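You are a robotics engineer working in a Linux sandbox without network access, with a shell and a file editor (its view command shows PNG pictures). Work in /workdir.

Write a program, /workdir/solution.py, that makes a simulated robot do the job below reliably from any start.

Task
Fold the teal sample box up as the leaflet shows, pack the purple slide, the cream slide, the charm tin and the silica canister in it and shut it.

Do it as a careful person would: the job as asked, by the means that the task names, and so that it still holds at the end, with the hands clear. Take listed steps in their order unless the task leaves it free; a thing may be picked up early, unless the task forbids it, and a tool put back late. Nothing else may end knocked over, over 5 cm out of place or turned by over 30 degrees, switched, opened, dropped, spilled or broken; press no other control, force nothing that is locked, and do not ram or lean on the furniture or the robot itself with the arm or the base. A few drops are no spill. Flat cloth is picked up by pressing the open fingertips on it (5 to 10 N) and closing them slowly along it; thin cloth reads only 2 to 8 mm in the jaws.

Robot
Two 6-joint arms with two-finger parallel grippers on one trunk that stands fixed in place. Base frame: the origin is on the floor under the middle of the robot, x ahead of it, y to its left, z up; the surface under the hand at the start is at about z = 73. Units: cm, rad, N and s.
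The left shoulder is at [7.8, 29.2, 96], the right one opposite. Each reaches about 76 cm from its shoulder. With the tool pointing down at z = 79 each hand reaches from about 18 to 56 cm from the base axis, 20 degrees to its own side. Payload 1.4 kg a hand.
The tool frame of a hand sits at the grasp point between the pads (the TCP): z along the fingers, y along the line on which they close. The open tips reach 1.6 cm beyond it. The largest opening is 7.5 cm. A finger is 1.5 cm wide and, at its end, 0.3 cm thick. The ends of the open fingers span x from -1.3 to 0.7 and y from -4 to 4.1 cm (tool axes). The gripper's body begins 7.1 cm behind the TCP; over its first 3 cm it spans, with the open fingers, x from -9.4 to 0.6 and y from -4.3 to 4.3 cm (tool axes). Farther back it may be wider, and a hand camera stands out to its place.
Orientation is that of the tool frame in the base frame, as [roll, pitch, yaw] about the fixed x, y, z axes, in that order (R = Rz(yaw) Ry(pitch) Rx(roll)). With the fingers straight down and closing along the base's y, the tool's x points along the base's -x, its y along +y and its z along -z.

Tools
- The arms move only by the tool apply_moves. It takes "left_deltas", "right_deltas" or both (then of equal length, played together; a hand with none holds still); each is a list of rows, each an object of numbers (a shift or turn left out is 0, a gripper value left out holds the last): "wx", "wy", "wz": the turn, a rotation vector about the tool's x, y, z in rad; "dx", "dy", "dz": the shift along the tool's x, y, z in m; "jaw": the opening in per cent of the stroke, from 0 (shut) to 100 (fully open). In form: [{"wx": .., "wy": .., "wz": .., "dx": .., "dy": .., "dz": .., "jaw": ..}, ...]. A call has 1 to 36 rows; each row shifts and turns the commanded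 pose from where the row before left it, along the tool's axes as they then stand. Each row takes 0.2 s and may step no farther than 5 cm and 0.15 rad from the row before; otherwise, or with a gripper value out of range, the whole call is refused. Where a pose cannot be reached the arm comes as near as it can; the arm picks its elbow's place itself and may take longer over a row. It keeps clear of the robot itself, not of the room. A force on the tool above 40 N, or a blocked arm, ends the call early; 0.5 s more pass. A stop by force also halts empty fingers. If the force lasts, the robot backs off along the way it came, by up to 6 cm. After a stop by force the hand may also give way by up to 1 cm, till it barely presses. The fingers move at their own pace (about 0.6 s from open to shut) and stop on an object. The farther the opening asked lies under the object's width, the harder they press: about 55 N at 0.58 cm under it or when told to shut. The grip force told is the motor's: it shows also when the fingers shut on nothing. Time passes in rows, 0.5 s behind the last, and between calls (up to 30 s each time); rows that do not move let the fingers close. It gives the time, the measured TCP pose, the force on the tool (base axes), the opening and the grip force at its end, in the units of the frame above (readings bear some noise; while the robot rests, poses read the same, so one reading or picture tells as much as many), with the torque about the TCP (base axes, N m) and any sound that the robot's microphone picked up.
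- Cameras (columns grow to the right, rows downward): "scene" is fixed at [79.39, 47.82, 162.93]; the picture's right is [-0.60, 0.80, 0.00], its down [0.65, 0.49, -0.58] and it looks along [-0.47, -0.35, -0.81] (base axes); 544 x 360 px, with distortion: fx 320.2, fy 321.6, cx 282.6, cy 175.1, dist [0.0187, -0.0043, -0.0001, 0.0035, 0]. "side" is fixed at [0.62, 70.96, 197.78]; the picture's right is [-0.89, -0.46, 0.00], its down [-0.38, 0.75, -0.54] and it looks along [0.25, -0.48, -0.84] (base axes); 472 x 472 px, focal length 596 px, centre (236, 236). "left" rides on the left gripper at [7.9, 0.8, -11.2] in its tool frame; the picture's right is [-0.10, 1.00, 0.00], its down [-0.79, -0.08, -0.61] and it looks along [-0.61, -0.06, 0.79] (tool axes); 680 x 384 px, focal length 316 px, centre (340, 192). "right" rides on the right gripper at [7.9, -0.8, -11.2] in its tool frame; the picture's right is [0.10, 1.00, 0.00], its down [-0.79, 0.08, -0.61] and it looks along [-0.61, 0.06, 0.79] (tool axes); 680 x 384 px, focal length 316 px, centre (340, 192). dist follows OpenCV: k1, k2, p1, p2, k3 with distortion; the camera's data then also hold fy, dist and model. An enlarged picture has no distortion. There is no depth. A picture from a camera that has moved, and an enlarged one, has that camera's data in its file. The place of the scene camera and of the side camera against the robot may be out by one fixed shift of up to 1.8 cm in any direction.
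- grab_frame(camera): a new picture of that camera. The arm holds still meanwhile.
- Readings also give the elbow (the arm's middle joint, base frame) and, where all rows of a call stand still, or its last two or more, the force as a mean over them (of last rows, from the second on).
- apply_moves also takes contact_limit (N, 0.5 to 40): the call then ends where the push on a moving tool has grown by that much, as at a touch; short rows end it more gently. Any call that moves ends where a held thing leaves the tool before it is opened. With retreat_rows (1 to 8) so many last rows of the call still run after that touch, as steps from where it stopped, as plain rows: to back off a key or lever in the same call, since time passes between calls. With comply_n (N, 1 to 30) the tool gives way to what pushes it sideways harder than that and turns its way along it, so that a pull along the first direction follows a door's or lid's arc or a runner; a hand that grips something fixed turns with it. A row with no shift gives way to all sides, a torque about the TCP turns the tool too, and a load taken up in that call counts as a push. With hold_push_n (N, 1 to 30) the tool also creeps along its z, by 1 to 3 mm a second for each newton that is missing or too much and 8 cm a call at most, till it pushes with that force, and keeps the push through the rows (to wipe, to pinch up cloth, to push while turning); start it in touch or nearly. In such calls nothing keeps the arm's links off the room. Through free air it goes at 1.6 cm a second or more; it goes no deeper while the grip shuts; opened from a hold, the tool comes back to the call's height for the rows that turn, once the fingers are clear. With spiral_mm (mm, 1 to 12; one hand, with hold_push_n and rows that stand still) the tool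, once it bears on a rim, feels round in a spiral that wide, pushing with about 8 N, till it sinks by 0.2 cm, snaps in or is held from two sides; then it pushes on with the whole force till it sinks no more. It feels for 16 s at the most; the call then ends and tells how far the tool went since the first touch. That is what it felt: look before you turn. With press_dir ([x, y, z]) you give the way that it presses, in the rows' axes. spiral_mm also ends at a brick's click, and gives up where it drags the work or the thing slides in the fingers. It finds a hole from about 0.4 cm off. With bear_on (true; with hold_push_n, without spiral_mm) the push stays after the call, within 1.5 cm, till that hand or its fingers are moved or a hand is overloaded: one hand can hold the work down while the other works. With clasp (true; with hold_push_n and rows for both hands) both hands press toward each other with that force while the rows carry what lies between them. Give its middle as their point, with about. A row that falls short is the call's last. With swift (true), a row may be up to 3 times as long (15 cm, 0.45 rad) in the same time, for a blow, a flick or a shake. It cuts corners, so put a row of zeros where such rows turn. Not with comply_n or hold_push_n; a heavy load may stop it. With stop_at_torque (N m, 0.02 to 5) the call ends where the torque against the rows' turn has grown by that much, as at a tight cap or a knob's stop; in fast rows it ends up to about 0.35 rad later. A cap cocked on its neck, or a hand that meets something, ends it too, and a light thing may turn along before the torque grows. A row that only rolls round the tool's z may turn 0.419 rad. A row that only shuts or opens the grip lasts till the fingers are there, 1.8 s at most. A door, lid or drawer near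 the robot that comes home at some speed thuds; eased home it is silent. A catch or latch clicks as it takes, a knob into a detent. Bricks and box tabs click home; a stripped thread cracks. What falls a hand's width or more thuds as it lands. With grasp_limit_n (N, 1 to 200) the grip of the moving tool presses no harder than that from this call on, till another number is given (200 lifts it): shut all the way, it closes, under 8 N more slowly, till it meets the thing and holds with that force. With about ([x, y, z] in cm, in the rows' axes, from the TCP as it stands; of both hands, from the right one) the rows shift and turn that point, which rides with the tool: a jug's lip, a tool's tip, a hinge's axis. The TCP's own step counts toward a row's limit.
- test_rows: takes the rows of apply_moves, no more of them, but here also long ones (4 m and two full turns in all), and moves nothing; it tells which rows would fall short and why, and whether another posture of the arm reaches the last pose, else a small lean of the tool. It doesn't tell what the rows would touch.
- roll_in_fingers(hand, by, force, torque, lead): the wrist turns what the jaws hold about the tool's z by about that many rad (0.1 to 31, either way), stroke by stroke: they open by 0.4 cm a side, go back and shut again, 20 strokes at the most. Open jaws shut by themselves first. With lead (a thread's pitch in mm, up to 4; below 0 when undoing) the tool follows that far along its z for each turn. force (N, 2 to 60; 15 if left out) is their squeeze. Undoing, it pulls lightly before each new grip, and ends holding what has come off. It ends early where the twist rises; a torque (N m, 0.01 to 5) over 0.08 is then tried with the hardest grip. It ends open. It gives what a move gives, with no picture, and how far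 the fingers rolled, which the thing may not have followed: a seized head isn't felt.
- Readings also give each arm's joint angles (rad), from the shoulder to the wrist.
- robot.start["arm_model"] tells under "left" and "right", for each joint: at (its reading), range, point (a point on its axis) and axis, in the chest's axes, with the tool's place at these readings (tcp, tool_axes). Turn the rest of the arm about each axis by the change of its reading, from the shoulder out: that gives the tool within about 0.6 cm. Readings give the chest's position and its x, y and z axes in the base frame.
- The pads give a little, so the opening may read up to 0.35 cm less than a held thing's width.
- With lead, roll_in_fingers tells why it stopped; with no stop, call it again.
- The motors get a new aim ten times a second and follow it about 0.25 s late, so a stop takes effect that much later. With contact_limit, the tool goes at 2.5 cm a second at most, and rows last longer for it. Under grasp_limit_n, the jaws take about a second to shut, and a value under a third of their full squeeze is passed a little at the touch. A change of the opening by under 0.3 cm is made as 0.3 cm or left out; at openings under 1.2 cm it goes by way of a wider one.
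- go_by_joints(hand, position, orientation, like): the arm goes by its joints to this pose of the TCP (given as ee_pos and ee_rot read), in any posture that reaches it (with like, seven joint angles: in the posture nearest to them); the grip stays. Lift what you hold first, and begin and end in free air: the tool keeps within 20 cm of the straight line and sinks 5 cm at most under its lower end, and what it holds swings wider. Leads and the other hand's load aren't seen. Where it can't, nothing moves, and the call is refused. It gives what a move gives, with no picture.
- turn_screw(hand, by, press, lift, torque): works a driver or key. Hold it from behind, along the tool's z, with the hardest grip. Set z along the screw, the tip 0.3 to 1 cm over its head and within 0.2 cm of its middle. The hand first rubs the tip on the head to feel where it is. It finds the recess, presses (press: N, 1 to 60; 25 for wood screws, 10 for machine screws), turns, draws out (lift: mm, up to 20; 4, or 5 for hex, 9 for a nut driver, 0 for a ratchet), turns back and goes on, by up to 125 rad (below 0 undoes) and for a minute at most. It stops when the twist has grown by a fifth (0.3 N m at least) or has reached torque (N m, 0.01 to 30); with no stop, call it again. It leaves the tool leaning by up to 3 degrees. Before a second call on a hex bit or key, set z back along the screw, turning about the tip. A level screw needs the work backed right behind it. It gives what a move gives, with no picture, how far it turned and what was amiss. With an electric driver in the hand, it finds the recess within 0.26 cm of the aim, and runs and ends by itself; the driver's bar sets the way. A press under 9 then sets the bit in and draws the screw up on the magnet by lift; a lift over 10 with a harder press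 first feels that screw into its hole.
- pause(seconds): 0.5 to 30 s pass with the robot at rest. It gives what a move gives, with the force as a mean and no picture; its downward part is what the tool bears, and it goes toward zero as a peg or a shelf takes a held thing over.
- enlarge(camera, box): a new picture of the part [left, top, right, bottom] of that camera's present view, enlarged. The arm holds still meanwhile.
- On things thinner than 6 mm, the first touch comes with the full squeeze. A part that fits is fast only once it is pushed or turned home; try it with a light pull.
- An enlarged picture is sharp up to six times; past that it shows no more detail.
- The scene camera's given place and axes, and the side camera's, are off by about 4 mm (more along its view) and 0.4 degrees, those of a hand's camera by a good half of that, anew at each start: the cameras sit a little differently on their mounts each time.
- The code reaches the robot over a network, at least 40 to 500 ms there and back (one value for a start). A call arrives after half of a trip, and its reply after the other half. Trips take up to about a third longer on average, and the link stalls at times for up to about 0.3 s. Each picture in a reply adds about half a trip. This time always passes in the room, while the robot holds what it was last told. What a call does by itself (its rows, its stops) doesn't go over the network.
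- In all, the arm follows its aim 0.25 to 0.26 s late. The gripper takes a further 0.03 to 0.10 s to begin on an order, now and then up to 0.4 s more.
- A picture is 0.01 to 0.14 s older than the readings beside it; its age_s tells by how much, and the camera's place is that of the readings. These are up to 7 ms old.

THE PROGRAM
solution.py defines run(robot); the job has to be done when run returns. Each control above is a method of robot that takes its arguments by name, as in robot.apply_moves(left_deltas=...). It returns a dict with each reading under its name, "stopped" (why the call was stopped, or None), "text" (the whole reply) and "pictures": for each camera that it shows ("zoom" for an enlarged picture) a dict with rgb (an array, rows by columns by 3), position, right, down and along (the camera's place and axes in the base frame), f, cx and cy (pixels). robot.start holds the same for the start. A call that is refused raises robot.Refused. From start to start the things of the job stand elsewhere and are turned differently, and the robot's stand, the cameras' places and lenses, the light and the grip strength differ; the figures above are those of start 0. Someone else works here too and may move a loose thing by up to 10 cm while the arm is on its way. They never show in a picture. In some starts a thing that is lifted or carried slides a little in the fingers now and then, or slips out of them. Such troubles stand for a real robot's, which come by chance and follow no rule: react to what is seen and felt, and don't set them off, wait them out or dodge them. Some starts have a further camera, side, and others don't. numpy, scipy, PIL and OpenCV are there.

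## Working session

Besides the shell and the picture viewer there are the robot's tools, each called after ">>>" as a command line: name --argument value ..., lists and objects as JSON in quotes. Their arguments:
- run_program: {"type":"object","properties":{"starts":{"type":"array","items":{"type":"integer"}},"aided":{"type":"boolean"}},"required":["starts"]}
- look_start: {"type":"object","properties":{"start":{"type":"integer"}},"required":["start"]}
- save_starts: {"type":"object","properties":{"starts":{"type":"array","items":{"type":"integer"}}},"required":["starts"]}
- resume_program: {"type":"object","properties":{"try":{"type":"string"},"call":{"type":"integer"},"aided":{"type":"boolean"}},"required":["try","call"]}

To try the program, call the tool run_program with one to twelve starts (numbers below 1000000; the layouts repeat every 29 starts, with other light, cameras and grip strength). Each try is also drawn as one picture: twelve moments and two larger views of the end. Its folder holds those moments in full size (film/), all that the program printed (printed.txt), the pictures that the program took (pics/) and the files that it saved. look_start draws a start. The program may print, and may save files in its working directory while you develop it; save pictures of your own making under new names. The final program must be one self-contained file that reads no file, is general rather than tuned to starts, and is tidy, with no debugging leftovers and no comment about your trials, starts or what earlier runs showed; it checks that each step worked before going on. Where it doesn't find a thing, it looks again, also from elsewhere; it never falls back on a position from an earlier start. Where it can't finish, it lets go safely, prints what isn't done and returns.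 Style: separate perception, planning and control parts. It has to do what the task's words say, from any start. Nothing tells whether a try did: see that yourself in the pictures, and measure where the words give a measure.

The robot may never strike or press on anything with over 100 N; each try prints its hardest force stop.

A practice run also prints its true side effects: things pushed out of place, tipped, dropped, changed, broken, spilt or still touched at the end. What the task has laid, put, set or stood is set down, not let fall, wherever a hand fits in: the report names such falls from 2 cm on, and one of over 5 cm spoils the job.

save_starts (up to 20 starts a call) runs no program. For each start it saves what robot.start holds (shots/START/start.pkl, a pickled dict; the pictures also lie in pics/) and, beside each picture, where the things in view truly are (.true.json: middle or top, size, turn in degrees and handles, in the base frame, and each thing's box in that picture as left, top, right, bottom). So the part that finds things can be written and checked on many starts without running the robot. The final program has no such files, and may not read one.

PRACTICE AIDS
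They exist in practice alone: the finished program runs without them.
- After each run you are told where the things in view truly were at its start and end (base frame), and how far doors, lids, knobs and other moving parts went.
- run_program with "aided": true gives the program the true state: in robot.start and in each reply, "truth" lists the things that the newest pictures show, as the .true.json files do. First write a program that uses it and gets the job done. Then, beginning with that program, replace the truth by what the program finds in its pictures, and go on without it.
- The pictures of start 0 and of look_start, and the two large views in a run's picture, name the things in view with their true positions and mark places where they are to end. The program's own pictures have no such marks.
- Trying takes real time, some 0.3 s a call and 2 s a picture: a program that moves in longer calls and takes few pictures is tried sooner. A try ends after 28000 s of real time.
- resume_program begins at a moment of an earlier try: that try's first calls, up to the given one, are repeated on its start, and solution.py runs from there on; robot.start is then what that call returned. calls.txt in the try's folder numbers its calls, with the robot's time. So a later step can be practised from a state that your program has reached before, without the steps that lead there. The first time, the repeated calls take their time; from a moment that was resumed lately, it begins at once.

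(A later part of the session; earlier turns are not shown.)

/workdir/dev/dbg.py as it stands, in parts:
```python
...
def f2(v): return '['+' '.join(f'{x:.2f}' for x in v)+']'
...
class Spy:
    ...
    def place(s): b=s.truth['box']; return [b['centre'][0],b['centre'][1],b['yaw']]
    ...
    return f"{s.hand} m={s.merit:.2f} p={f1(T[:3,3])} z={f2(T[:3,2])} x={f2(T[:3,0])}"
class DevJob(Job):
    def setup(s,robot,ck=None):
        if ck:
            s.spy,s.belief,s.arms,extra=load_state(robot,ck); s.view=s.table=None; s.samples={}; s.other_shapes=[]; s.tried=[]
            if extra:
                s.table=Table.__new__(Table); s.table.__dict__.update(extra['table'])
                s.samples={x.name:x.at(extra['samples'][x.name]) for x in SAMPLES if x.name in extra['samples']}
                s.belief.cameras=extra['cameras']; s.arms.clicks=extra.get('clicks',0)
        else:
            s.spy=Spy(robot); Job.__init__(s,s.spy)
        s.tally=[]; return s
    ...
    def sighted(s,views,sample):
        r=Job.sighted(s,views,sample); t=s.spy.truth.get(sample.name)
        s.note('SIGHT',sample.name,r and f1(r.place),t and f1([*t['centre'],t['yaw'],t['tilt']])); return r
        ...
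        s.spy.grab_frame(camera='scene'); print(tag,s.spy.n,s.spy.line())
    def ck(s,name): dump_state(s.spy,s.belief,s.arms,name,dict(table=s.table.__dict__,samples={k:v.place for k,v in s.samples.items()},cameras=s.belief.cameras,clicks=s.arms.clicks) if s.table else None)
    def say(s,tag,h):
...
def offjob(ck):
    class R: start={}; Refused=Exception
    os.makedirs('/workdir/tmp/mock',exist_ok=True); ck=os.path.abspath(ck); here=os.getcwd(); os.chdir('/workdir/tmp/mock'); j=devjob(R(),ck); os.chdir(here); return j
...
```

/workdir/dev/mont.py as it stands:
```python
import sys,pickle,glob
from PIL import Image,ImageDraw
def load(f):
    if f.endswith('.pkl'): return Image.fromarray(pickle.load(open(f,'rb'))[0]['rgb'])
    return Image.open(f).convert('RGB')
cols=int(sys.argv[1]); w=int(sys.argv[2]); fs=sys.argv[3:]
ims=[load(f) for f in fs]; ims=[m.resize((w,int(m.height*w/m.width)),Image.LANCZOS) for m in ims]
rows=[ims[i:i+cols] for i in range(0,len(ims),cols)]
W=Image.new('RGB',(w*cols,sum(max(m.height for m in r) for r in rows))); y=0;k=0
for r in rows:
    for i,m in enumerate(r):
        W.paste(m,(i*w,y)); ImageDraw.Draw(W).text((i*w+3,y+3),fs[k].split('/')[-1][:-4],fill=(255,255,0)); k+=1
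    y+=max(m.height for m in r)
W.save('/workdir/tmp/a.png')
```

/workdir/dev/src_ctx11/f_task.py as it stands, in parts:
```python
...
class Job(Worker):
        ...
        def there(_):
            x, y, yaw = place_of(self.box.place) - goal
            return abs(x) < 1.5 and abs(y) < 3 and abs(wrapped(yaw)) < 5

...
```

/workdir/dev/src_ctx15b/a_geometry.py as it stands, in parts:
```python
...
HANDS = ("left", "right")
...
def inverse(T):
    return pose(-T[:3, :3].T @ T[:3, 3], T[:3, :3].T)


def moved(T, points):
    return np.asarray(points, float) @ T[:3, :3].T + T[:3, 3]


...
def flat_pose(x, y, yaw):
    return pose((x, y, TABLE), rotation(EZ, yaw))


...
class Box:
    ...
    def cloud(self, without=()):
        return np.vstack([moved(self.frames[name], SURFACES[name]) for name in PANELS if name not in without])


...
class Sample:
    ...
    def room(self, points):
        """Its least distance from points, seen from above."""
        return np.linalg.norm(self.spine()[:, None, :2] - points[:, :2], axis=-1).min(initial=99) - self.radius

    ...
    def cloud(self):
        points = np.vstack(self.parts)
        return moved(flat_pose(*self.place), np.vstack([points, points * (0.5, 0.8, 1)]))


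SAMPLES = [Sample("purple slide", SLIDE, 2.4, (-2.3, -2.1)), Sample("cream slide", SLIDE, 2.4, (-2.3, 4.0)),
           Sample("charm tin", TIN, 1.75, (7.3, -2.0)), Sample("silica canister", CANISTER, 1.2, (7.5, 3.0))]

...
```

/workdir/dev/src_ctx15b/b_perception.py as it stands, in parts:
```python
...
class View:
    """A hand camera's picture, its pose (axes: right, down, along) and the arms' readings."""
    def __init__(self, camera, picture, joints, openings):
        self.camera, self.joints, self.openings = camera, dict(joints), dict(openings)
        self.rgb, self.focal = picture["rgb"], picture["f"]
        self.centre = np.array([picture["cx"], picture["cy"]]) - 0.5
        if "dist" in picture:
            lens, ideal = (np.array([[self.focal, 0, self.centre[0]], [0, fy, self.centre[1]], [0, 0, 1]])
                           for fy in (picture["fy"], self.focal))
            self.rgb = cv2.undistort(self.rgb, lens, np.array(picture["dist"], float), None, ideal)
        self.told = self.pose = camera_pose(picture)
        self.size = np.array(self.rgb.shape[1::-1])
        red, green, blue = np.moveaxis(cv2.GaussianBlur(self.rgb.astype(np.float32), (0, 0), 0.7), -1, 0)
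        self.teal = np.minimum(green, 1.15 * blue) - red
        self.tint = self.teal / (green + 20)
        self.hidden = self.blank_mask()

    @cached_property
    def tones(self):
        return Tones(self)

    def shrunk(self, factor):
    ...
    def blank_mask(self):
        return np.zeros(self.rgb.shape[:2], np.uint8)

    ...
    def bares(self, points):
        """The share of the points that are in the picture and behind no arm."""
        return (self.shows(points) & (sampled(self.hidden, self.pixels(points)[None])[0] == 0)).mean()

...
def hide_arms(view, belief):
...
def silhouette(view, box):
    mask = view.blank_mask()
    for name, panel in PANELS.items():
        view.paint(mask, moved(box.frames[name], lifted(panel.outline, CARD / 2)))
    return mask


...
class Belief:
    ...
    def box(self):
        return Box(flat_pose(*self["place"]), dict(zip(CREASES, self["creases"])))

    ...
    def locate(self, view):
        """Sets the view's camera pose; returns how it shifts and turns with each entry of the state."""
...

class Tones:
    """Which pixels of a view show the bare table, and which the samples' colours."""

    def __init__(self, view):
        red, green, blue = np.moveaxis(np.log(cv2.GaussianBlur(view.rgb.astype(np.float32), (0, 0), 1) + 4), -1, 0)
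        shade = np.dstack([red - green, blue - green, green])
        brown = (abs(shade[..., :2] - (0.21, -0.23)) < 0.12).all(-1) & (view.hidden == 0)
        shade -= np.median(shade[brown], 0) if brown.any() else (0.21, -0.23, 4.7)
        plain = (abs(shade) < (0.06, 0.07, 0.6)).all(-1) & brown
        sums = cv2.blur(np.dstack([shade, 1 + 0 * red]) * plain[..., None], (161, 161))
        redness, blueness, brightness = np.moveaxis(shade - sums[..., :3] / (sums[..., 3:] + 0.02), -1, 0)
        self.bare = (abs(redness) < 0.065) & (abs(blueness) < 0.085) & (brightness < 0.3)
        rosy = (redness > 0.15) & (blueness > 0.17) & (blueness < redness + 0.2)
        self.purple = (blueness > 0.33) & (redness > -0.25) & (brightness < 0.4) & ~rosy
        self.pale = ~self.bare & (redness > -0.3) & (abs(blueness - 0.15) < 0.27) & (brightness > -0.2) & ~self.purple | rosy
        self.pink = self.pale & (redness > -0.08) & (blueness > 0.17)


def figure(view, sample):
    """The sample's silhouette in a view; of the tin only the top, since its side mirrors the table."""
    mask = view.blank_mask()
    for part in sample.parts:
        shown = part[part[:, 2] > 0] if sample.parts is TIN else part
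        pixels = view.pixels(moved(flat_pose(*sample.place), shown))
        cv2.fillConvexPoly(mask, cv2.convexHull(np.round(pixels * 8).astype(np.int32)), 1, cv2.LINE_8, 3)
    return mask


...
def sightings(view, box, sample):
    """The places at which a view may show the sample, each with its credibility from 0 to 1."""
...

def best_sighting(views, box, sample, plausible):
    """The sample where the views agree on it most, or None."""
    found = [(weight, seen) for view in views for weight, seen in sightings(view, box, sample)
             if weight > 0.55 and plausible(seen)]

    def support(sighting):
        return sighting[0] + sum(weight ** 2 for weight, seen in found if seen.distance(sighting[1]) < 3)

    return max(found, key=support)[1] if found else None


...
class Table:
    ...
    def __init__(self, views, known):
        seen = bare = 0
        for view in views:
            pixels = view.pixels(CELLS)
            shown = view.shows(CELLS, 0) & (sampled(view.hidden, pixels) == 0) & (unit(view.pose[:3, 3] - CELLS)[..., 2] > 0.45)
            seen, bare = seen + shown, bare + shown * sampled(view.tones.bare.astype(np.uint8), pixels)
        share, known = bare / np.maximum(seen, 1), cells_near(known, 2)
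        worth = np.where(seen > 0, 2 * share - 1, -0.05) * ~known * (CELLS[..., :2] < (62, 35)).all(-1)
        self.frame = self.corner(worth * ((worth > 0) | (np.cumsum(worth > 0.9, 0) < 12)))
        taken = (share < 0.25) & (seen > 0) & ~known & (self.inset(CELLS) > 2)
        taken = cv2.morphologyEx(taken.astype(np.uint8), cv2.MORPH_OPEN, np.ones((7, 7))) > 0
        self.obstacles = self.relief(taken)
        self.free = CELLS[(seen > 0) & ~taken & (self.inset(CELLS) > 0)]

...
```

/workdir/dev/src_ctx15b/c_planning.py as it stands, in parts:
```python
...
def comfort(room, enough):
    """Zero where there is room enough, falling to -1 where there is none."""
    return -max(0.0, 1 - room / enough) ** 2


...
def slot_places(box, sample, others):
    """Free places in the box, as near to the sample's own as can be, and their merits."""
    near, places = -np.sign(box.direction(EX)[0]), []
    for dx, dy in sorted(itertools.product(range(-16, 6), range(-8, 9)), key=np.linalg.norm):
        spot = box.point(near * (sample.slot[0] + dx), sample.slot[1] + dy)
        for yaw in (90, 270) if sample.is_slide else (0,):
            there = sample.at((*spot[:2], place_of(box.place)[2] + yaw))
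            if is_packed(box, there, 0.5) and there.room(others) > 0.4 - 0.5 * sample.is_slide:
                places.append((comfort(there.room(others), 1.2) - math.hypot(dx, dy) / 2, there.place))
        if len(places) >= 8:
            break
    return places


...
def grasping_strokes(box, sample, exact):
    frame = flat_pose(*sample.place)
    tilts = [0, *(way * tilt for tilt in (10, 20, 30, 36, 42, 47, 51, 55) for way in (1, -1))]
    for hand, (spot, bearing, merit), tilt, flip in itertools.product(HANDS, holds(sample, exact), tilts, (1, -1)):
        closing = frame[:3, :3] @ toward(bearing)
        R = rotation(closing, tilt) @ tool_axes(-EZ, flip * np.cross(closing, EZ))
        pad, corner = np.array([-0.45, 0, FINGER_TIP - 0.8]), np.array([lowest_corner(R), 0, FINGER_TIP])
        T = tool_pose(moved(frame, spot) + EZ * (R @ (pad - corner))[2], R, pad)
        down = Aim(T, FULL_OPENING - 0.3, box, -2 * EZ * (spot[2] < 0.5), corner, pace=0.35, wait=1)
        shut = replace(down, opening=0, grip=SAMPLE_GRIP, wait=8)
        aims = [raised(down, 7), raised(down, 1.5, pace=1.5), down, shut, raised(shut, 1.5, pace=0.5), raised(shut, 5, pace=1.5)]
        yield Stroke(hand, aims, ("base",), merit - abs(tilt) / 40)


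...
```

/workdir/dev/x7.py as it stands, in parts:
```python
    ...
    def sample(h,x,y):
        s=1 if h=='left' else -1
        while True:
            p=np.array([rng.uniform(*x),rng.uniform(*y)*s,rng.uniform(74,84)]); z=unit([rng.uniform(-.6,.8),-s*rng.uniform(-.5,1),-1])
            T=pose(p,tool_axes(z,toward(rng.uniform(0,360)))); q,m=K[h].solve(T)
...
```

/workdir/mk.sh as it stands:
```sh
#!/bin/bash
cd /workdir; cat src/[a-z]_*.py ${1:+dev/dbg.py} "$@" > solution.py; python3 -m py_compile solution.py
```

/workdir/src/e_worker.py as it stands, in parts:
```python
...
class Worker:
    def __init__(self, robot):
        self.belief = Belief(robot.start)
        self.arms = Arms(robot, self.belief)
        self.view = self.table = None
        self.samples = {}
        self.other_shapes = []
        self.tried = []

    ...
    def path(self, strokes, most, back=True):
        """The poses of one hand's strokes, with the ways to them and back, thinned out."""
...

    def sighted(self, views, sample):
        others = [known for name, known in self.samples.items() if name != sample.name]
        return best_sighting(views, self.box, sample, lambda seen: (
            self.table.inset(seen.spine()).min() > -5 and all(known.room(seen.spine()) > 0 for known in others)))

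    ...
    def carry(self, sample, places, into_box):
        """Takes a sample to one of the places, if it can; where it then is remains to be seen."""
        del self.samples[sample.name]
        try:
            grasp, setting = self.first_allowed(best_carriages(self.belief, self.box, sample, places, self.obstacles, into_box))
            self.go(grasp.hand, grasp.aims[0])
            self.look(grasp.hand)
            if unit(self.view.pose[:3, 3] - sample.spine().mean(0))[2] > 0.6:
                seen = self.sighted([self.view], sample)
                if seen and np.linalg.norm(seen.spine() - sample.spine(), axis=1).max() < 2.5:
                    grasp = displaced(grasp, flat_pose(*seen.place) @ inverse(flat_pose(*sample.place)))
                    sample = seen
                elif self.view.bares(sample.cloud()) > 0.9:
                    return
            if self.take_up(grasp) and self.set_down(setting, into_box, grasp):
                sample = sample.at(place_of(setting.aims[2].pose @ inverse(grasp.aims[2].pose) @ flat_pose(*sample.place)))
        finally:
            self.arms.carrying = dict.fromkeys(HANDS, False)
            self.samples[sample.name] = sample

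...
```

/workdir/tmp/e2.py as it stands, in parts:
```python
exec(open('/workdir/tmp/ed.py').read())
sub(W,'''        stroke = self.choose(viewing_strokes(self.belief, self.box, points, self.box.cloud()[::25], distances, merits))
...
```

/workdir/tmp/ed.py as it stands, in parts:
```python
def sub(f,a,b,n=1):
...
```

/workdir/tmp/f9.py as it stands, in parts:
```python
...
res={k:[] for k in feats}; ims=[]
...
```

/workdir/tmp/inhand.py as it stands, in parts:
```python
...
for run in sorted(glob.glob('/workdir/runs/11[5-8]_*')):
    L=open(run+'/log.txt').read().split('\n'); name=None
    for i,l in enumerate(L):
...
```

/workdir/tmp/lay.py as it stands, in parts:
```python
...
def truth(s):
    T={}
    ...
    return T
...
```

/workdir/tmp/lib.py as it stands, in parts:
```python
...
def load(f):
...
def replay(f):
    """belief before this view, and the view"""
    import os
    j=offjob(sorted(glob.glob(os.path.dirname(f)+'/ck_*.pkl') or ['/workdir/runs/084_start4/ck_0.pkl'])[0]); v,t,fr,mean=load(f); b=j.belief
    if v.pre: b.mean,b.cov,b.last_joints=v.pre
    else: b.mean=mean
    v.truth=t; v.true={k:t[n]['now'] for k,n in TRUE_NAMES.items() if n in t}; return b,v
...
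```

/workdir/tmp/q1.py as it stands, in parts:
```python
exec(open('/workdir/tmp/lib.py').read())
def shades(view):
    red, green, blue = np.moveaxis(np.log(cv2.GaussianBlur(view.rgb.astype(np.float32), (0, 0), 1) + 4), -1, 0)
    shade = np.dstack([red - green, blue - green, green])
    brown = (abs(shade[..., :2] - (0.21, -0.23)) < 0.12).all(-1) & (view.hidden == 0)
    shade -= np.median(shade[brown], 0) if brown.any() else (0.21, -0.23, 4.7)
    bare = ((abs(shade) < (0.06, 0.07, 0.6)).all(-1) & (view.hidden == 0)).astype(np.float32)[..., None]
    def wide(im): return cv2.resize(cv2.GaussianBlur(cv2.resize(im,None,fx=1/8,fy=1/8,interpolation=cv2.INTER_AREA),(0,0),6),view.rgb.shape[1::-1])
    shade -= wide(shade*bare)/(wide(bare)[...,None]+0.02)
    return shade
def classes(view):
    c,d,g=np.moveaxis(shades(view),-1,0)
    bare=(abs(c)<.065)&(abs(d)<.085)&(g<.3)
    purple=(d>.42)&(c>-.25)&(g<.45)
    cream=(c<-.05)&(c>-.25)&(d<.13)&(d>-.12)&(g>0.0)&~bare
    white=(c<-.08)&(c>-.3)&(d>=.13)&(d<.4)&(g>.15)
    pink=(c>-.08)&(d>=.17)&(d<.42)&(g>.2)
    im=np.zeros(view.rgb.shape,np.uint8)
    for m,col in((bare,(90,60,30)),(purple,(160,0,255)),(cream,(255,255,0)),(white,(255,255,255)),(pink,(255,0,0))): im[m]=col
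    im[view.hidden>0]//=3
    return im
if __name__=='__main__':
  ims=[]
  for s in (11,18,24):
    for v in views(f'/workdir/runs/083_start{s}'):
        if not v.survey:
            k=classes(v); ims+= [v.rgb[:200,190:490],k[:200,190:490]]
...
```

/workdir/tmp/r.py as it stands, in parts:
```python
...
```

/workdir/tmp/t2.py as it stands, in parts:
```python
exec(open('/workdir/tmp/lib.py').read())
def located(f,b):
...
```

```bash
cd /workdir; cp -r src dev/src_ctx16a; cat tmp/ed.py; cat > tmp/e1.py <<'E'
exec(open('/workdir/tmp/ed.py').read())
sub(P,'''        self.hidden = self.blank_mask()

    @cached_property
    def tones(self):
        return Tones(self)
''','''        self.hidden = self.blank_mask()
        self.tones = None
''')
sub(P,'''class Tones:
    """Which pixels of a view show the bare table, and which the samples' colours."""

    def __init__(self, view):
        red, green, blue = np.moveaxis(np.log(cv2.GaussianBlur(view.rgb.astype(np.float32), (0, 0), 1) + 4), -1, 0)
        shade = np.dstack([red - green, blue - green, green])
        brown = (abs(shade[..., :2] - (0.21, -0.23)) < 0.12).all(-1) & (view.hidden == 0)
        shade -= np.median(shade[brown], 0) if brown.any() else (0.21, -0.23, 4.7)
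        plain = (abs(shade) < (0.06, 0.07, 0.6)).all(-1) & brown
        sums = cv2.blur(np.dstack([shade, 1 + 0 * red]) * plain[..., None], (161, 161))
''','''def shades(view):
    """Each pixel's redness, blueness and brightness, as logarithms."""
    red, green, blue = np.moveaxis(np.log(cv2.GaussianBlur(view.rgb.astype(np.float32), (0, 0), 1) + 4), -1, 0)
    return np.dstack([red - green, blue - green, green])


def table_shade(views, box):
    """The table's colour as one camera shows it, taken from all round the blank."""
    found = [(0.19, -0.22, 4.7)]
    for view in views:
        near, far = (cv2.dilate(silhouette(view, box), np.ones((size, size))) for size in (11, 41))
        found.append(shades(view)[(far > near) & (view.hidden == 0)])
    return np.median(np.vstack(found), 0)


class Tones:
    """Which pixels of a view show the bare table, and which the samples' colours."""

    def __init__(self, view, table):
        shade = shades(view) - table
        brown = (abs(shade[..., :2]) < (0.05, 0.06)).all(-1) & (view.hidden == 0)
        shade -= np.median(shade[brown], 0) if brown.mean() > 0.01 else 0
        plain = (abs(shade) < (0.06, 0.07, 0.6)).all(-1) & (view.hidden == 0)
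        sums = cv2.blur(np.dstack([shade, np.ones(plain.shape)]) * plain[..., None], (161, 161))
''')
sub(W,'''        self.samples = {}
        self.other_shapes''','''        self.table_shades = {}
        self.samples = {}
        self.other_shapes''')
sub(W,'''        for view in views:
            self.belief.locate(view)
        self.table = Table''','''        for view in views:
            self.belief.locate(view)
        self.table_shades = {hand: table_shade([view for view in views if view.camera == hand], self.box) for hand in HANDS}
        for view in views:
            view.tones = Tones(view, self.table_shades[view.camera])
        self.table = Table''')
sub(W,'''    def sighted(self, views, sample):
''','''    def sighted(self, views, sample):
        for view in views:
            view.tones = view.tones or Tones(view, self.table_shades[view.camera])
''')
E
python tmp/e1.py; grep -n "cached_property" src/*.py
cat > tmp/t3.py <<'E'
exec(open('/workdir/tmp/lib.py').read())
old=open('/workdir/dev/src_ctx16a/b_perception.py').read(); exec(old[old.index('class Tones'):old.index('def figure')].replace('class Tones','class OldTones'))
def located(f,b):
    v,t,fr,mean=load(f); b.mean=mean; b.last_joints=dict(v.joints); b.locate(v); hide_arms(v,b); v.truth=t; v.fresh=fr; v.box=b.box; v.n=int(f.split('/v')[-1][:3]); return v
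tot=np.zeros((2,3),int)
for run in sys.argv[1:]:
    run='/workdir/runs/'+run; j=offjob(run+'/ck_0.pkl'); b=j.belief; n0=j.spy.n
    L=open(run+'/log.txt').read().split('\n'); ns={int(l.split()[0]) for l in L if '## SIGHT' in l}
    V=[located(f,b) for f in sorted(glob.glob(run+'/v*.vw')) if int(f.split('/v')[-1][:3])<=n0 or int(f.split('/v')[-1][:3]) in ns]
    G={h:table_shade([v for v in V if v.n<=n0 and v.camera==h],V[0].box if 0 else [v for v in V if v.n<=n0][-1].box) for h in HANDS}
    for v in V:
        bx=v.truth['box']; M=v.box.place@inverse(flat_pose(*bx['centre'][:2],bx['yaw'])); res=[]
        for T in (OldTones(v),Tones(v,G[v.camera])):
            v.tones=T; r={}
            for s in SAMPLES:
                c=moved(M,v.truth[s.name]['centre']); S=[(w,x) for w,x in sightings(v,v.box,s)]
                r[s.name]=(max([w for w,x in S if np.linalg.norm(x.place[:2]-c[:2])<4],default=0),max([w for w,x in S if min(np.linalg.norm(x.place[:2]-moved(M,v.truth[o.name]['centre'])[:2]) for o in SAMPLES)>=7],default=0))
            res.append(r)
        for s in SAMPLES:
            o,n=res[0][s.name],res[1][s.name]
            for k,x in enumerate((o,n)): tot[k]+=(x[0]>.55,x[1]>.55,1)
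            if (o[0]>.55)!=(n[0]>.55) or n[1]>.55 or o[1]>.55: print(run[-12:],v.n,s.name[:4],f2(o),f2(n))
print(tot)
E
time python tmp/t3.py 118_start139 118_start127 109_start14 117_start25 102_start2 115_start18 109_start12 118_start119
```

```text
def sub(f,a,b,n=1):
    s=open(f).read(); assert s.count(a)>=1,(f,a); open(f,'w').write(s.replace(a,b) if n==0 else s.replace(a,b,n))
G,P,C,K,W,T=('/workdir/src/'+x+'.py' for x in('a_geometry','b_perception','c_planning','d_control','e_worker','f_task')); D='/workdir/dev/dbg.py'
src/a_geometry.py:12:from functools import cached_property, partial
118_start139 3 purp [0.71 0.00] [0.00 0.00]
118_start139 3 crea [0.70 0.00] [0.00 0.68]
118_start139 5 char [0.88 0.00] [0.00 0.04]
118_start139 7 purp [0.80 0.00] [0.00 0.00]
118_start139 9 crea [0.80 0.00] [0.08 0.41]
118_start139 11 crea [0.75 0.20] [0.00 0.46]
118_start139 13 purp [0.96 0.00] [0.00 0.00]
118_start139 13 crea [0.98 0.16] [0.00 0.61]
118_start139 15 purp [0.80 0.00] [0.00 0.00]
118_start139 15 crea [0.96 0.00] [0.00 0.31]
118_start139 19 purp [0.00 0.00] [0.80 0.00]
118_start139 19 crea [0.00 0.15] [0.91 0.00]
118_start139 24 char [0.02 0.39] [0.59 0.23]
118_start139 24 sili [0.02 0.44] [0.99 0.21]
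118_start139 27 sili [0.00 0.38] [0.96 0.00]
118_start139 29 char [0.01 0.00] [0.91 0.00]
118_start139 29 sili [0.02 0.00] [0.99 0.00]
118_start139 41 purp [0.99 0.00] [0.00 0.00]
118_start139 41 crea [0.89 0.24] [0.00 0.38]
118_start139 44 purp [0.98 0.00] [0.00 0.00]
118_start139 44 crea [0.88 0.24] [0.00 0.39]
118_start139 47 purp [0.63 0.00] [0.00 0.00]
118_start139 47 crea [0.75 0.00] [0.00 0.17]
118_start139 55 purp [0.78 0.00] [0.00 0.00]
118_start139 59 crea [0.96 0.00] [0.00 0.00]
118_start139 62 crea [0.96 0.00] [0.00 0.00]
118_start139 66 crea [0.82 0.36] [0.00 0.00]
118_start139 75 crea [1.00 0.00] [0.00 0.00]
118_start139 523 purp [0.84 0.00] [0.00 0.00]
118_start139 527 purp [0.75 0.00] [0.00 0.00]
118_start139 539 crea [1.00 0.00] [0.00 0.00]
118_start139 542 crea [0.81 0.39] [0.00 0.00]
118_start139 577 sili [0.00 0.00] [0.96 0.00]
118_start139 583 sili [0.00 0.00] [0.92 0.20]
118_start139 591 sili [0.00 0.00] [0.95 0.15]
118_start139 599 sili [0.00 0.00] [0.96 0.00]
118_start139 605 sili [0.00 0.00] [0.96 0.00]
118_start139 611 sili [0.00 0.00] [0.95 0.00]
118_start127 541 sili [0.00 0.63] [0.00 0.61]
/109_start14 21 crea [0.00 0.31] [0.56 0.32]
/109_start14 55 crea [0.00 0.00] [0.74 0.00]
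/109_start14 539 purp [0.00 0.00] [0.68 0.00]
s/102_start2 38 crea [0.60 0.00] [0.00 0.00]
/115_start18 13 crea [1.00 0.59] [1.00 0.59]
/115_start18 19 crea [0.98 0.56] [0.98 0.56]
/109_start12 38 crea [0.57 0.57] [0.57 0.57]
/109_start12 517 crea [0.45 0.14] [0.70 0.10]
118_start119 535 sili [0.92 0.57] [0.93 0.40]
[[ 371    5 1164]
 [ 362    6 1164]]
real	2m57.677s
user	2m47.515s
sys	0m2.294s
```

```bash
cd /workdir; head -48 runs/118_start139/log.txt | grep LOOK; cat > tmp/t4.py <<'E'
exec(open('/workdir/tmp/t3.py').read().split('tot=')[0])
run='/workdir/runs/118_start139'; j=offjob(run+'/ck_0.pkl'); b=j.belief; n0=j.spy.n
V=[located(f,b) for f in sorted(glob.glob(run+'/v*.vw')) if int(f.split('/v')[-1][:3])<=n0]
for v in V: print(v.n,v.camera,table_shade([v],V[-1].box),table_shade([v],v.box))
E
python tmp/t4.py; python dev/mont.py 4 340 runs/118_start139/v0[0-3]*.jpg
```

```text
3 LOOK left 0.99 n163 err[1.9 1.9 1.7] 
5 LOOK left 1.00 n209 err[2.2 1.5 1.2] 
7 LOOK left 0.94 n149 err[2.1 1.3 0.9] 
9 LOOK left -1.00 n0 err[2.1 1.3 0.9] 
11 LOOK left 1.00 n55 err[1.9 1.4 0.9] 
13 LOOK left -1.00 n0 err[1.9 1.4 0.9] 
15 LOOK left 1.00 n114 err[2.0 1.3 0.7] 
17 LOOK right 0.98 n188 err[0.2 -0.5 -2.2] 
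19 LOOK right 0.94 n141 err[0.2 -0.5 -2.2] 
21 LOOK right 0.96 n107 err[0.1 -0.7 -2.4] 
24 LOOK right 1.00 n58 err[-0.2 -1.1 -2.8] 
27 LOOK right 1.00 n53 err[-0.3 -1.2 -3.0] 
29 LOOK right 1.00 n123 err[-0.4 -1.4 -3.1] 
3 left [ 0.15 -0.27  4.68] [ 0.18 -0.29  4.65]
5 left [ 0.04 -0.14  4.64] [ 0.17 -0.28  4.59]
7 left [-0.34 -0.14  4.7 ] [ 0.18 -0.29  4.66]
9 left [ 0.19 -0.22  4.7 ] [ 0.19 -0.22  4.7 ]
11 left [-0.56 -0.11  4.92] [ 0.18 -0.29  4.68]
13 left [ 0.19 -0.22  4.7 ] [ 0.19 -0.22  4.7 ]
15 left [ 0.03 -0.14  4.74] [ 0.17 -0.28  4.72]
17 right [ 0.27 -0.33  4.64] [ 0.27 -0.34  4.63]
19 right [ 0.16 -0.25  4.62] [ 0.27 -0.33  4.61]
21 right [ 0.27 -0.33  4.6 ] [ 0.27 -0.34  4.6 ]
24 right [ 0.26 -0.32  4.42] [ 0.26 -0.32  4.43]
27 right [ 0.27 -0.34  4.56] [ 0.27 -0.34  4.56]
29 right [ 0.26 -0.32  4.48] [ 0.26 -0.32  4.49]
31 right [ 0.26 -0.32  4.55] [ 0.26 -0.32  4.55]
34 right [ 0.26 -0.32  4.49] [ 0.26 -0.32  4.49]
37 right [ 0.26 -0.32  4.64] [ 0.26 -0.32  4.64]
```

View /workdir/tmp/a.png

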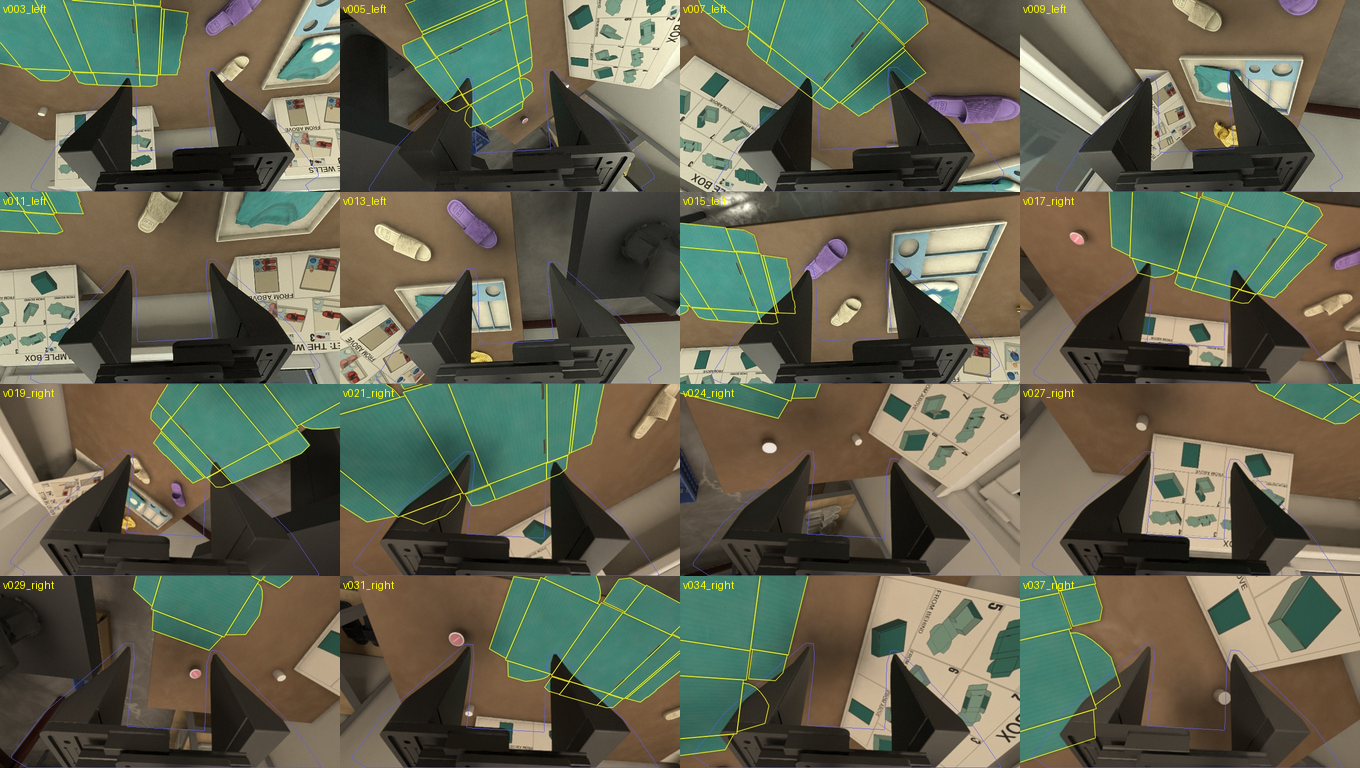

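```bash
cd /workdir; python - <<'E'
exec(open('/workdir/tmp/ed.py').read())
sub(P,"[(far > near) & (view.hidden == 0)])","[(far > near) & (view.hidden == 0) & (view.tint < 0.05)])")
sub('/workdir/tmp/t3.py',"def located(f,b):\n    v,t,fr,mean=load(f); b.mean=mean;","def located(f,b):\n    v,t,fr,mean=load(f); b.mean=mean if int(f.split('/v')[-1][:3])>n0 else M0;")
sub('/workdir/tmp/t3.py',"n0=j.spy.n\n","n0=j.spy.n; M0=b.mean.copy()\n")
E
grep -n "cached_property" src/*.py | head; time python tmp/t3.py 118_start139 102_start2 109_start15 117_start24 115_start20
```

```text
src/a_geometry.py:12:from functools import cached_property, partial
118_start139 19 purp [0.00 0.00] [0.80 0.00]
118_start139 19 crea [0.00 0.17] [0.91 0.00]
118_start139 24 char [0.00 0.07] [0.59 0.23]
118_start139 24 sili [0.02 0.08] [0.99 0.22]
118_start139 27 sili [0.00 0.42] [0.97 0.00]
118_start139 29 char [0.00 0.00] [0.91 0.00]
118_start139 29 sili [0.02 0.00] [0.98 0.00]
118_start139 577 sili [0.00 0.00] [0.96 0.00]
118_start139 583 sili [0.00 0.00] [0.92 0.20]
118_start139 591 sili [0.00 0.00] [0.95 0.15]
118_start139 599 sili [0.00 0.00] [0.96 0.00]
118_start139 605 sili [0.00 0.00] [0.96 0.00]
118_start139 611 sili [0.00 0.00] [0.95 0.00]
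s/102_start2 38 crea [0.60 0.00] [0.00 0.00]
/109_start15 11 crea [0.00 0.17] [0.72 0.45]
/117_start24 499 crea [0.91 0.63] [0.91 0.63]
/117_start24 502 crea [0.91 0.63] [0.91 0.63]
/117_start24 505 crea [0.92 0.62] [0.92 0.62]
/115_start20 636 crea [0.00 0.55] [0.00 0.55]
[[237   4 756]
 [250   4 756]]
real	2m2.686s
user	1m55.381s
sys	0m1.835s
```

```bash
cd /workdir; python - <<'E'
exec(open('/workdir/tmp/ed.py').read())
sub(G,"from functools import cached_property, partial","from functools import partial")
sub(G,"1.75, (7.3, -2.0))","1.75, (7.6, -2.0))")
sub(C,"places.append((comfort(there.room(others), 1.2) - math.hypot(dx, dy) / 2, there.place))","places.append(((3 - 2 * sample.is_slide) * comfort(there.room(others), 1.3) - math.hypot(dx, dy) / 2, there.place))")
sub(C,"    tilts = [0, *(way * tilt for tilt in (10, 20, 30, 36, 42, 47, 51, 55) for way in (1, -1))]","    tilts = [0, *(way * tilt for tilt in (10, 20, 30, 36, *(() if exact else (42, 47, 51, 55))) for way in (1, -1))]")
sub(W,"                elif self.view.bares(sample.cloud()) > 0.9:\n","                elif seen or is_gone(self.view, sample):\n")
sub(P,'''def best_sighting(''','''def is_gone(view, sample):
    """Whether a view shows the bare table where the sample was."""
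    return view.bares(sample.cloud()) > 0.9 and view.tones.bare[figure(view, sample) > 0].mean() > 0.6


def best_sighting(''')
sub(D,"s.belief.cameras=extra['cameras']; s.arms.clicks=extra.get('clicks',0)","s.belief.cameras=extra['cameras']; s.arms.clicks=extra.get('clicks',0); s.table_shades=extra.get('shades') or old_shades(ck,s.belief)")
sub(D,"cameras=s.belief.cameras,clicks=s.arms.clicks)","cameras=s.belief.cameras,clicks=s.arms.clicks,shades=s.table_shades)")
sub(D,"class DevJob(Job):","""def old_shades(ck,b):
    import glob
    b=copy.deepcopy(b); V=[]
    for f in sorted(glob.glob(os.path.dirname(ck)+'/v0[0-2]*.vw')):
        cam,told,focal,centre,rgb,joints,openings,truth,fresh,mean,*pre=pickle.load(open(f,'rb'))
        v=View(cam,dict(rgb=rgb,f=focal,cx=centre[0]+.5,cy=centre[1]+.5,position=told[:3,3],right=told[:3,0],down=told[:3,1],along=told[:3,2]),joints,openings)
        b.mean=mean; b.last_joints=dict(joints); b.locate(v); hide_arms(v,b); V.append((cam,table_shade([v],b.box)))
    return {h:np.median([x for c,x in V if c==h] or [(.19,-.22,4.7)],0) for h in HANDS}
class DevJob(Job):""")
E
grep -n "cached_property" src/*.py; cat dev/go.sh; ls shots | tr '\n' ' '; cat src/d_control.py
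```

```text
#!/bin/bash
# go.sh [RUN_START:STEP | RUN_START:cCALL ...]: dev build that runs from the start, or resumes from whichever of these checkpoints matches
cd /workdir; l=""
for a in "$@"; do r=${a%%_*}; s=${a#*_}; d=/workdir/runs/$(printf %03d $r)_start${s%%:*}; k=${a##*:}; f=$(ls $d/ck_$k.pkl $d/ck_${k}_*.pkl 2>/dev/null | head -1); l="$l'$f',"; echo $f $(grep " CK $k\$" $d/log.txt); done
sed "s#^CKS=.*#CKS=[$l]#" dev/full.py > dev/r.py; ./mk.sh dev/r.py
0 1 10 11 12 13 14 15 16 17 18 19 2 20 21 22 23 24 25 26 27 28 29 3 30 31 32 33 34 35 36 37 38 39 4 5 6 7 8 9 

# ======================================================================================================
# Control
# ======================================================================================================

MOST_ROWS = 36


def row_between(A, B):
    step = inverse(A) @ B
    values = (*step[:3, 3] / 100, *turn_vector(step[:3, :3]))
    return dict(zip(("dx", "dy", "dz", "wx", "wy", "wz"), map(float, values)))


def legs(starts, goals, pace):
    """For each hand the poses from its start to its goal, in as many even steps as the slowest needs."""
    gaps = [gap(starts[hand], goals[hand]) for hand in goals]
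    count = max(math.ceil(max(distance / pace, angle / min(0.145, 0.04 * pace), 1)) for distance, angle in gaps)
    return [{hand: between(starts[hand], goals[hand], (i + 1) / count) for hand in goals} for i in range(count)]


class Stopped(Exception):
    """A move ended early."""


class Arms:
    """Turns aims into rows, and keeps track of what is commanded and what is read."""

    def __init__(self, robot, belief):
        self.robot, self.belief = robot, belief
        self.grips = dict.fromkeys(HANDS, FULL_GRIP)
        self.carrying = dict.fromkeys(HANDS, False)
        self.clicks = 0
        self.take(robot.start)
        self.commands = dict(self.poses)
        self.told_openings = dict(self.openings)

    def take(self, reading):
        self.reading = reading
        self.clicks += str(reading.get("heard")).count("click")
        self.poses = {hand: read_pose(reading, hand) for hand in HANDS}
        self.joints = {hand: self.belief.arms[hand].solve(self.poses[hand])[0] for hand in HANDS}
        self.openings = {hand: reading[hand + "_gripper_width"] for hand in HANDS}

    def tool(self, hand):
        """Where the tool truly is."""
        return self.belief.arms[hand].tool(self.belief.actual(hand, self.joints[hand]))

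    def view(self, camera):
        picture = self.robot.grab_frame(camera=camera)["pictures"][camera]
        return View(camera, picture, self.joints, self.openings)

    def trailing(self, hand, aim):
        """How far the tool trails an aim along its push, and how far one more newton would bring it."""
        arm, way = self.belief.arms[hand], unit(aim.push)
        joints = self.belief.actual(hand, self.joints[hand])
        levers = arm.torques(joints, aim.at, way)
        tool = arm.tool(joints - LINK_GIVE * arm.torques(joints, aim.at, aim.push))
        return (moved(aim.pose, aim.at) - moved(tool, aim.at)) @ way, 100 * levers ** 2 @ (MOTOR_GIVE + LINK_GIVE)

    def follow(self, hand, aims):
        """Takes the aims in turn; at those that are felt, the push is fitted to what the card needs."""
        extra, batch = 0.0, []
        for aim in aims:
            if not (aim.feel and np.any(aim.push)):
                batch.append(aim)
            else:
                planned = np.linalg.norm(aim.push)
                aim = replace(aim, push=max(planned + extra, 0.1) * unit(aim.push))
                self.pass_through({hand: batch + [aim]})
                lag, give = self.trailing(hand, aim)
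                extra, batch = np.clip(extra + 0.7 * lag / give, -0.8 * planned, 8), []
        if batch:
            self.pass_through({hand: batch})

    def pass_through(self, aims):
        """Takes the hands through equally long lists of aims, in step; the first hand's set pace and grip."""
        goals = {hand: self.belief.arms[hand].tool(commanded_joints(self.belief, hand, aims[hand])[0]) for hand in aims}
        for grip, leading in itertools.groupby(enumerate(next(iter(aims.values()))), lambda item: item[1].grip):
            path, last = [], self.commands
            for i, aim in leading:
                goal, openings = {hand: goals[hand][i] for hand in aims}, {hand: aims[hand][i].opening for hand in aims}
                path += [(poses, openings) for poses in legs(last, goal, aim.pace) + [goal] * aim.wait]
                last = goal
            self.play(path, grip)

    def play(self, path, grip):
        """Plays a path of (poses, openings). Card that slides out of the fingers does not end it.

        A stop makes both arms go slack, so a hand that holds the box down has to lean on it anew.
        """
        while path:
            wanted = dict(self.commands)
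            why = self.send(path[:MOST_ROWS], grip)
            if not why:
                path = path[MOST_ROWS:]
                continue
            row = re.search(r"row (\d+)", why)
            if "left the tool" not in why or not row or any(self.carrying[hand] for hand in path[0][0]):
                raise Stopped(why)
            path = path[min(int(row.group(1)), len(path) - 1):]
            for goals in ({hand: wanted[hand] for hand in HANDS if hand not in path[0][0]}, path[0][0]):
                if goals:
                    self.send([(poses, self.told_openings | path[0][1]) for poses in legs(self.commands, goals, 3)], None)

    def send(self, path, grip):
        """One call of the robot; returns why it ended early, if it did."""
        arguments = {}
        for hand in path[0][0]:
            rows = arguments[hand + "_deltas"] = []
            for poses, openings in path:
                rows.append(row_between(self.commands[hand], poses[hand]))
                if len(rows) == 1 or openings[hand] != self.told_openings[hand]:
                    rows[-1]["jaw"] = float(np.clip(100 * openings[hand] / FULL_OPENING, 0, 100))
                self.commands[hand], self.told_openings[hand] = poses[hand], openings[hand]
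            if grip not in (None, self.grips[hand]):
                arguments["grasp_limit_n"] = self.grips[hand] = grip
        self.take(self.robot.apply_moves(**arguments))
        why = self.reading["stopped"] or ("out of reach" if "out of reach" in self.reading["text"] else None)
        if why:
            self.commands = dict(self.poses)
        return why

    def travel(self, hand, poses, aim):
        """Takes a hand through free air to an aim."""
        aims = [Aim(T, aim.opening, pace=4, grip=aim.grip) for T in poses]
        self.follow(hand, aims[:-1] + [replace(aim, pace=2.5, wait=2)])
        distance, angle = gap(self.commands[hand], self.poses[hand])
        if distance > 0.6 or angle > 0.025:
            self.commands[hand] = self.poses[hand]
            self.follow(hand, [replace(aim, wait=2)])

    def set_fingers(self, hand, opening):
        if abs(opening - self.told_openings[hand]) > 0.5:
            self.play([({hand: self.commands[hand]}, {hand: opening})] * 4, FULL_GRIP)

    def allows(self, paths):
        """Asks the robot whether the hands can take these poses, one after the other, with the fingers as they are."""
        total = sum(len(path) for path in paths.values())
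        rows, done = {}, 0
        for hand, path in paths.items():
            poses = [self.commands[hand], *path]
            moves = [row_between(a, b) for a, b in zip(poses, poses[1:])]
            rows[hand + "_deltas"] = [{"dx": 0.0}] * done + moves + [{"dx": 0.0}] * (total - done - len(moves))
            done += len(moves)
        try:
            return not any("fall short" in key for key in self.robot.test_rows(**rows))
        except self.robot.Refused:
            return False
```

>>> save_starts --starts '[300,301,302,303,304,305,306,307,308,309,310,311,312,313,314,315,316,317,318,319]'

```text
shots/300: start.pkl, pics/000_scene.true.json, pics/000_right.true.json, pics/000_left.true.json, pics/000_side.true.json
shots/301: start.pkl, pics/000_scene.true.json, pics/000_right.true.json, pics/000_left.true.json, pics/000_side.true.json
shots/302: start.pkl, pics/000_scene.true.json, pics/000_right.true.json, pics/000_left.true.json, pics/000_side.true.json
shots/303: start.pkl, pics/000_scene.true.json, pics/000_right.true.json, pics/000_left.true.json, pics/000_side.true.json
shots/304: start.pkl, pics/000_scene.true.json, pics/000_right.true.json, pics/000_left.true.json, pics/000_side.true.json
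shots/305: start.pkl, pics/000_scene.true.json, pics/000_right.true.json, pics/000_left.true.json, pics/000_side.true.json
shots/306: start.pkl, pics/000_scene.true.json, pics/000_right.true.json, pics/000_left.true.json, pics/000_side.true.json
shots/307: start.pkl, pics/000_scene.true.json, pics/000_right.true.json, pics/000_left.true.json, pics/000_side.true.json
shots/308: start.pkl, pics/000_scene.true.json, pics/000_right.true.json, pics/000_left.true.json, pics/000_side.true.json
shots/309: start.pkl, pics/000_scene.true.json, pics/000_right.true.json, pics/000_left.true.json, pics/000_side.true.json
shots/310: start.pkl, pics/000_scene.true.json, pics/000_right.true.json, pics/000_left.true.json, pics/000_side.true.json
shots/311: start.pkl, pics/000_scene.true.json, pics/000_right.true.json, pics/000_left.true.json, pics/000_side.true.json
shots/312: start.pkl, pics/000_scene.true.json, pics/000_right.true.json, pics/000_left.true.json, pics/000_side.true.json
shots/313: start.pkl, pics/000_scene.true.json, pics/000_right.true.json, pics/000_left.true.json, pics/000_side.true.json
shots/314: start.pkl, pics/000_scene.true.json, pics/000_right.true.json, pics/000_left.true.json, pics/000_side.true.json
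shots/315: start.pkl, pics/000_scene.true.json, pics/000_right.true.json, pics/000_left.true.json, pics/000_side.true.json
shots/316: start.pkl, pics/000_scene.true.json, pics/000_right.true.json, pics/000_left.true.json, pics/000_side.true.json
shots/317: start.pkl, pics/000_scene.true.json, pics/000_right.true.json, pics/000_left.true.json, pics/000_side.true.json
shots/318: start.pkl, pics/000_scene.true.json, pics/000_right.true.json, pics/000_left.true.json, pics/000_side.true.json
shots/319: start.pkl, pics/000_scene.true.json, pics/000_right.true.json, pics/000_left.true.json, pics/000_side.true.json
```

```bash
cd /workdir; dev/go.sh 118_139:8 118_127:8 118_123:7; cat dev/full.py
```

```text
/workdir/runs/118_start139/ck_8.pkl 570 CK 8
/workdir/runs/118_start127/ck_8.pkl 570 CK 8
/workdir/runs/118_start123/ck_7.pkl 544 CK 7
CKS=[]
def run(robot):
    st=robot.start
    if not CKS or st.get('time_s',1)==0: return devjob(robot).play()
    def off(p):
        r=pickle.load(open(p,'rb'))['reading']
        return sum(np.linalg.norm(np.subtract(r[h+'_ee_pos'],st[h+'_ee_pos'])) for h in HANDS)+abs(r['time_s']-st['time_s'])/50
    p=min(CKS,key=off); devjob(robot,p).play(int(p.split('_')[-1][:-4])+1)
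```

>>> resume_program --try "118_start139" --call 570 --aided true

```text
start 139: the program ran to its end; ended at 1862 s after 84 calls; force stops 1, the hardest at 40 N; side effects: box drier was dropped, not set down; silica canister was let fall 22 cm into its place; picture: runs/120_start139/film.png
truly, at the start (base frame, cm): teal sample box middle [43.0, -4.1, 73.1], turned 168.0 degrees; purple slide middle [38.1, 27.5, 75.2], turned 36.0 degrees; teal sample box inside top [42.9, -4.3, 73.3], turned 168.0 degrees; cream slide middle [56.9, 30.1, 75.2], turned 48.0 degrees; charm tin middle [42.2, -45.7, 74.1], turned 133.0 degrees; silica canister middle [68.3, -42.7, 74.5], turned 55.0 degrees; teal sample box right front ear middle [31.8, 8.7, 73.1], turned to -0.0 degrees (shut 90.0, open 0.0); teal sample box right side middle [29.7, -1.3, 73.1], turned to -0.0 degrees (shut 90.0, open 0.0); teal sample box lid middle [38.7, -24.4, 73.1], turned to -0.0 degrees (shut 90.0, open 0.0); teal sample box back wall middle [40.8, -14.5, 73.1], turned to -0.0 degrees (shut 90.0, open 0.0); teal sample box right lid wing middle [26.5, -22.2, 73.1], turned to 0.0 degrees (shut 90.0, open 0.0); teal sample box front wall middle [45.2, 6.3, 73.1], turned to -0.0 degrees (shut 90.0, open 0.0); teal sample box wall top middle [45.8, 9.5, 73.1], turned to -0.0 degrees (shut 90.0, open 0.0); teal sample box inner wall middle [46.5, 12.7, 73.1], turned to -0.0 degrees (shut 90.0, open 0.0); teal sample box right back ear middle [27.6, -11.4, 73.1], turned to 0.0 degrees (shut 90.0, open 0.0); teal sample box lid flap middle [36.8, -33.8, 73.1], turned to -0.0 degrees (shut 90.0, open 0.0)
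truly, at the end (base frame, cm): teal sample box middle [41.7, 9.8, 73.1], turned -176.0 degrees; purple slide middle [43.2, 12.2, 75.5], turned 93.0 degrees; teal sample box inside top [41.7, 9.7, 73.3], turned -176.0 degrees; cream slide middle [44.6, 6.0, 75.5], turned 92.0 degrees; charm tin middle [34.6, 10.7, 74.4], turned 72.0 degrees; silica canister middle [50.1, -12.1, 74.5], turned 130.0 degrees; teal sample box lid flap middle [43.6, -15.8, 85.3], turned to 53.9 degrees (shut 90.0, open 0.0); teal sample box right lid wing middle [33.0, -9.2, 81.6], turned to 93.8 degrees (shut 90.0, open 0.0); teal sample box wall top middle [41.2, 17.2, 79.1], turned to 86.9 degrees (shut 90.0, open 0.0); teal sample box right front ear middle [33.5, 16.6, 76.1], turned to 89.6 degrees (shut 90.0, open 0.0); teal sample box front wall middle [41.2, 17.5, 76.1], turned to 89.5 degrees (shut 90.0, open 0.0); teal sample box inner wall middle [41.2, 16.8, 76.2], turned to 92.4 degrees (shut 90.0, open 0.0); teal sample box lid middle [43.1, -9.2, 79.4], turned to -0.8 degrees (shut 90.0, open 0.0); teal sample box right side middle [31.1, 9.1, 76.1], turned to 90.2 degrees (shut 90.0, open 0.0); gift tray middle [50.0, 55.0, 74.1], turned -90.0 degrees; teal sample box left front ear middle [48.9, 17.7, 76.1], turned to 89.6 degrees (shut 90.0, open 0.0)
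truly, parts that move: teal sample box right front ear turns from 90 (shut) to 0 (open) degrees: -0 at the start, -37.7 to 172 on the way, 89.6 at the end; teal sample box right side turns from 90 (shut) to 0 (open) degrees: -0 at the start, -0 to 137.9 on the way, 90.2 at the end; teal sample box lid turns from 90 (shut) to 0 (open) degrees: -0 at the start, -0.8 to 6.9 on the way, -0.8 at the end; teal sample box back wall turns from 90 (shut) to 0 (open) degrees: -0 at the start, -0.2 to 31.2 on the way, 29.1 at the end; teal sample box right lid wing turns from 90 (shut) to 0 (open) degrees: 0 at the start, 0 to 172 on the way, 93.8 at the end; teal sample box front wall turns from 90 (shut) to 0 (open) degrees: -0 at the start, -0.2 to 90.6 on the way, 89.5 at the end; teal sample box wall top turns from 90 (shut) to 0 (open) degrees: -0 at the start, -0.1 to 96.2 on the way, 86.9 at the end; teal sample box inner wall turns from 90 (shut) to 0 (open) degrees: -0 at the start, -0 to 104.3 on the way, 92.4 at the end
FAIL packing the silica canister 649 a hand cannot get there sili>box !the sample has left the fingers sili>box (no way) sili>table (no way) [41.7 9.8 -176.0] front=90 top=87 inner=92 back=29 lid=-1 flap=54 s+=90? s-=90? fe+=90 fe-=90? be+=94? be-=89 w+=94 w-=94
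```

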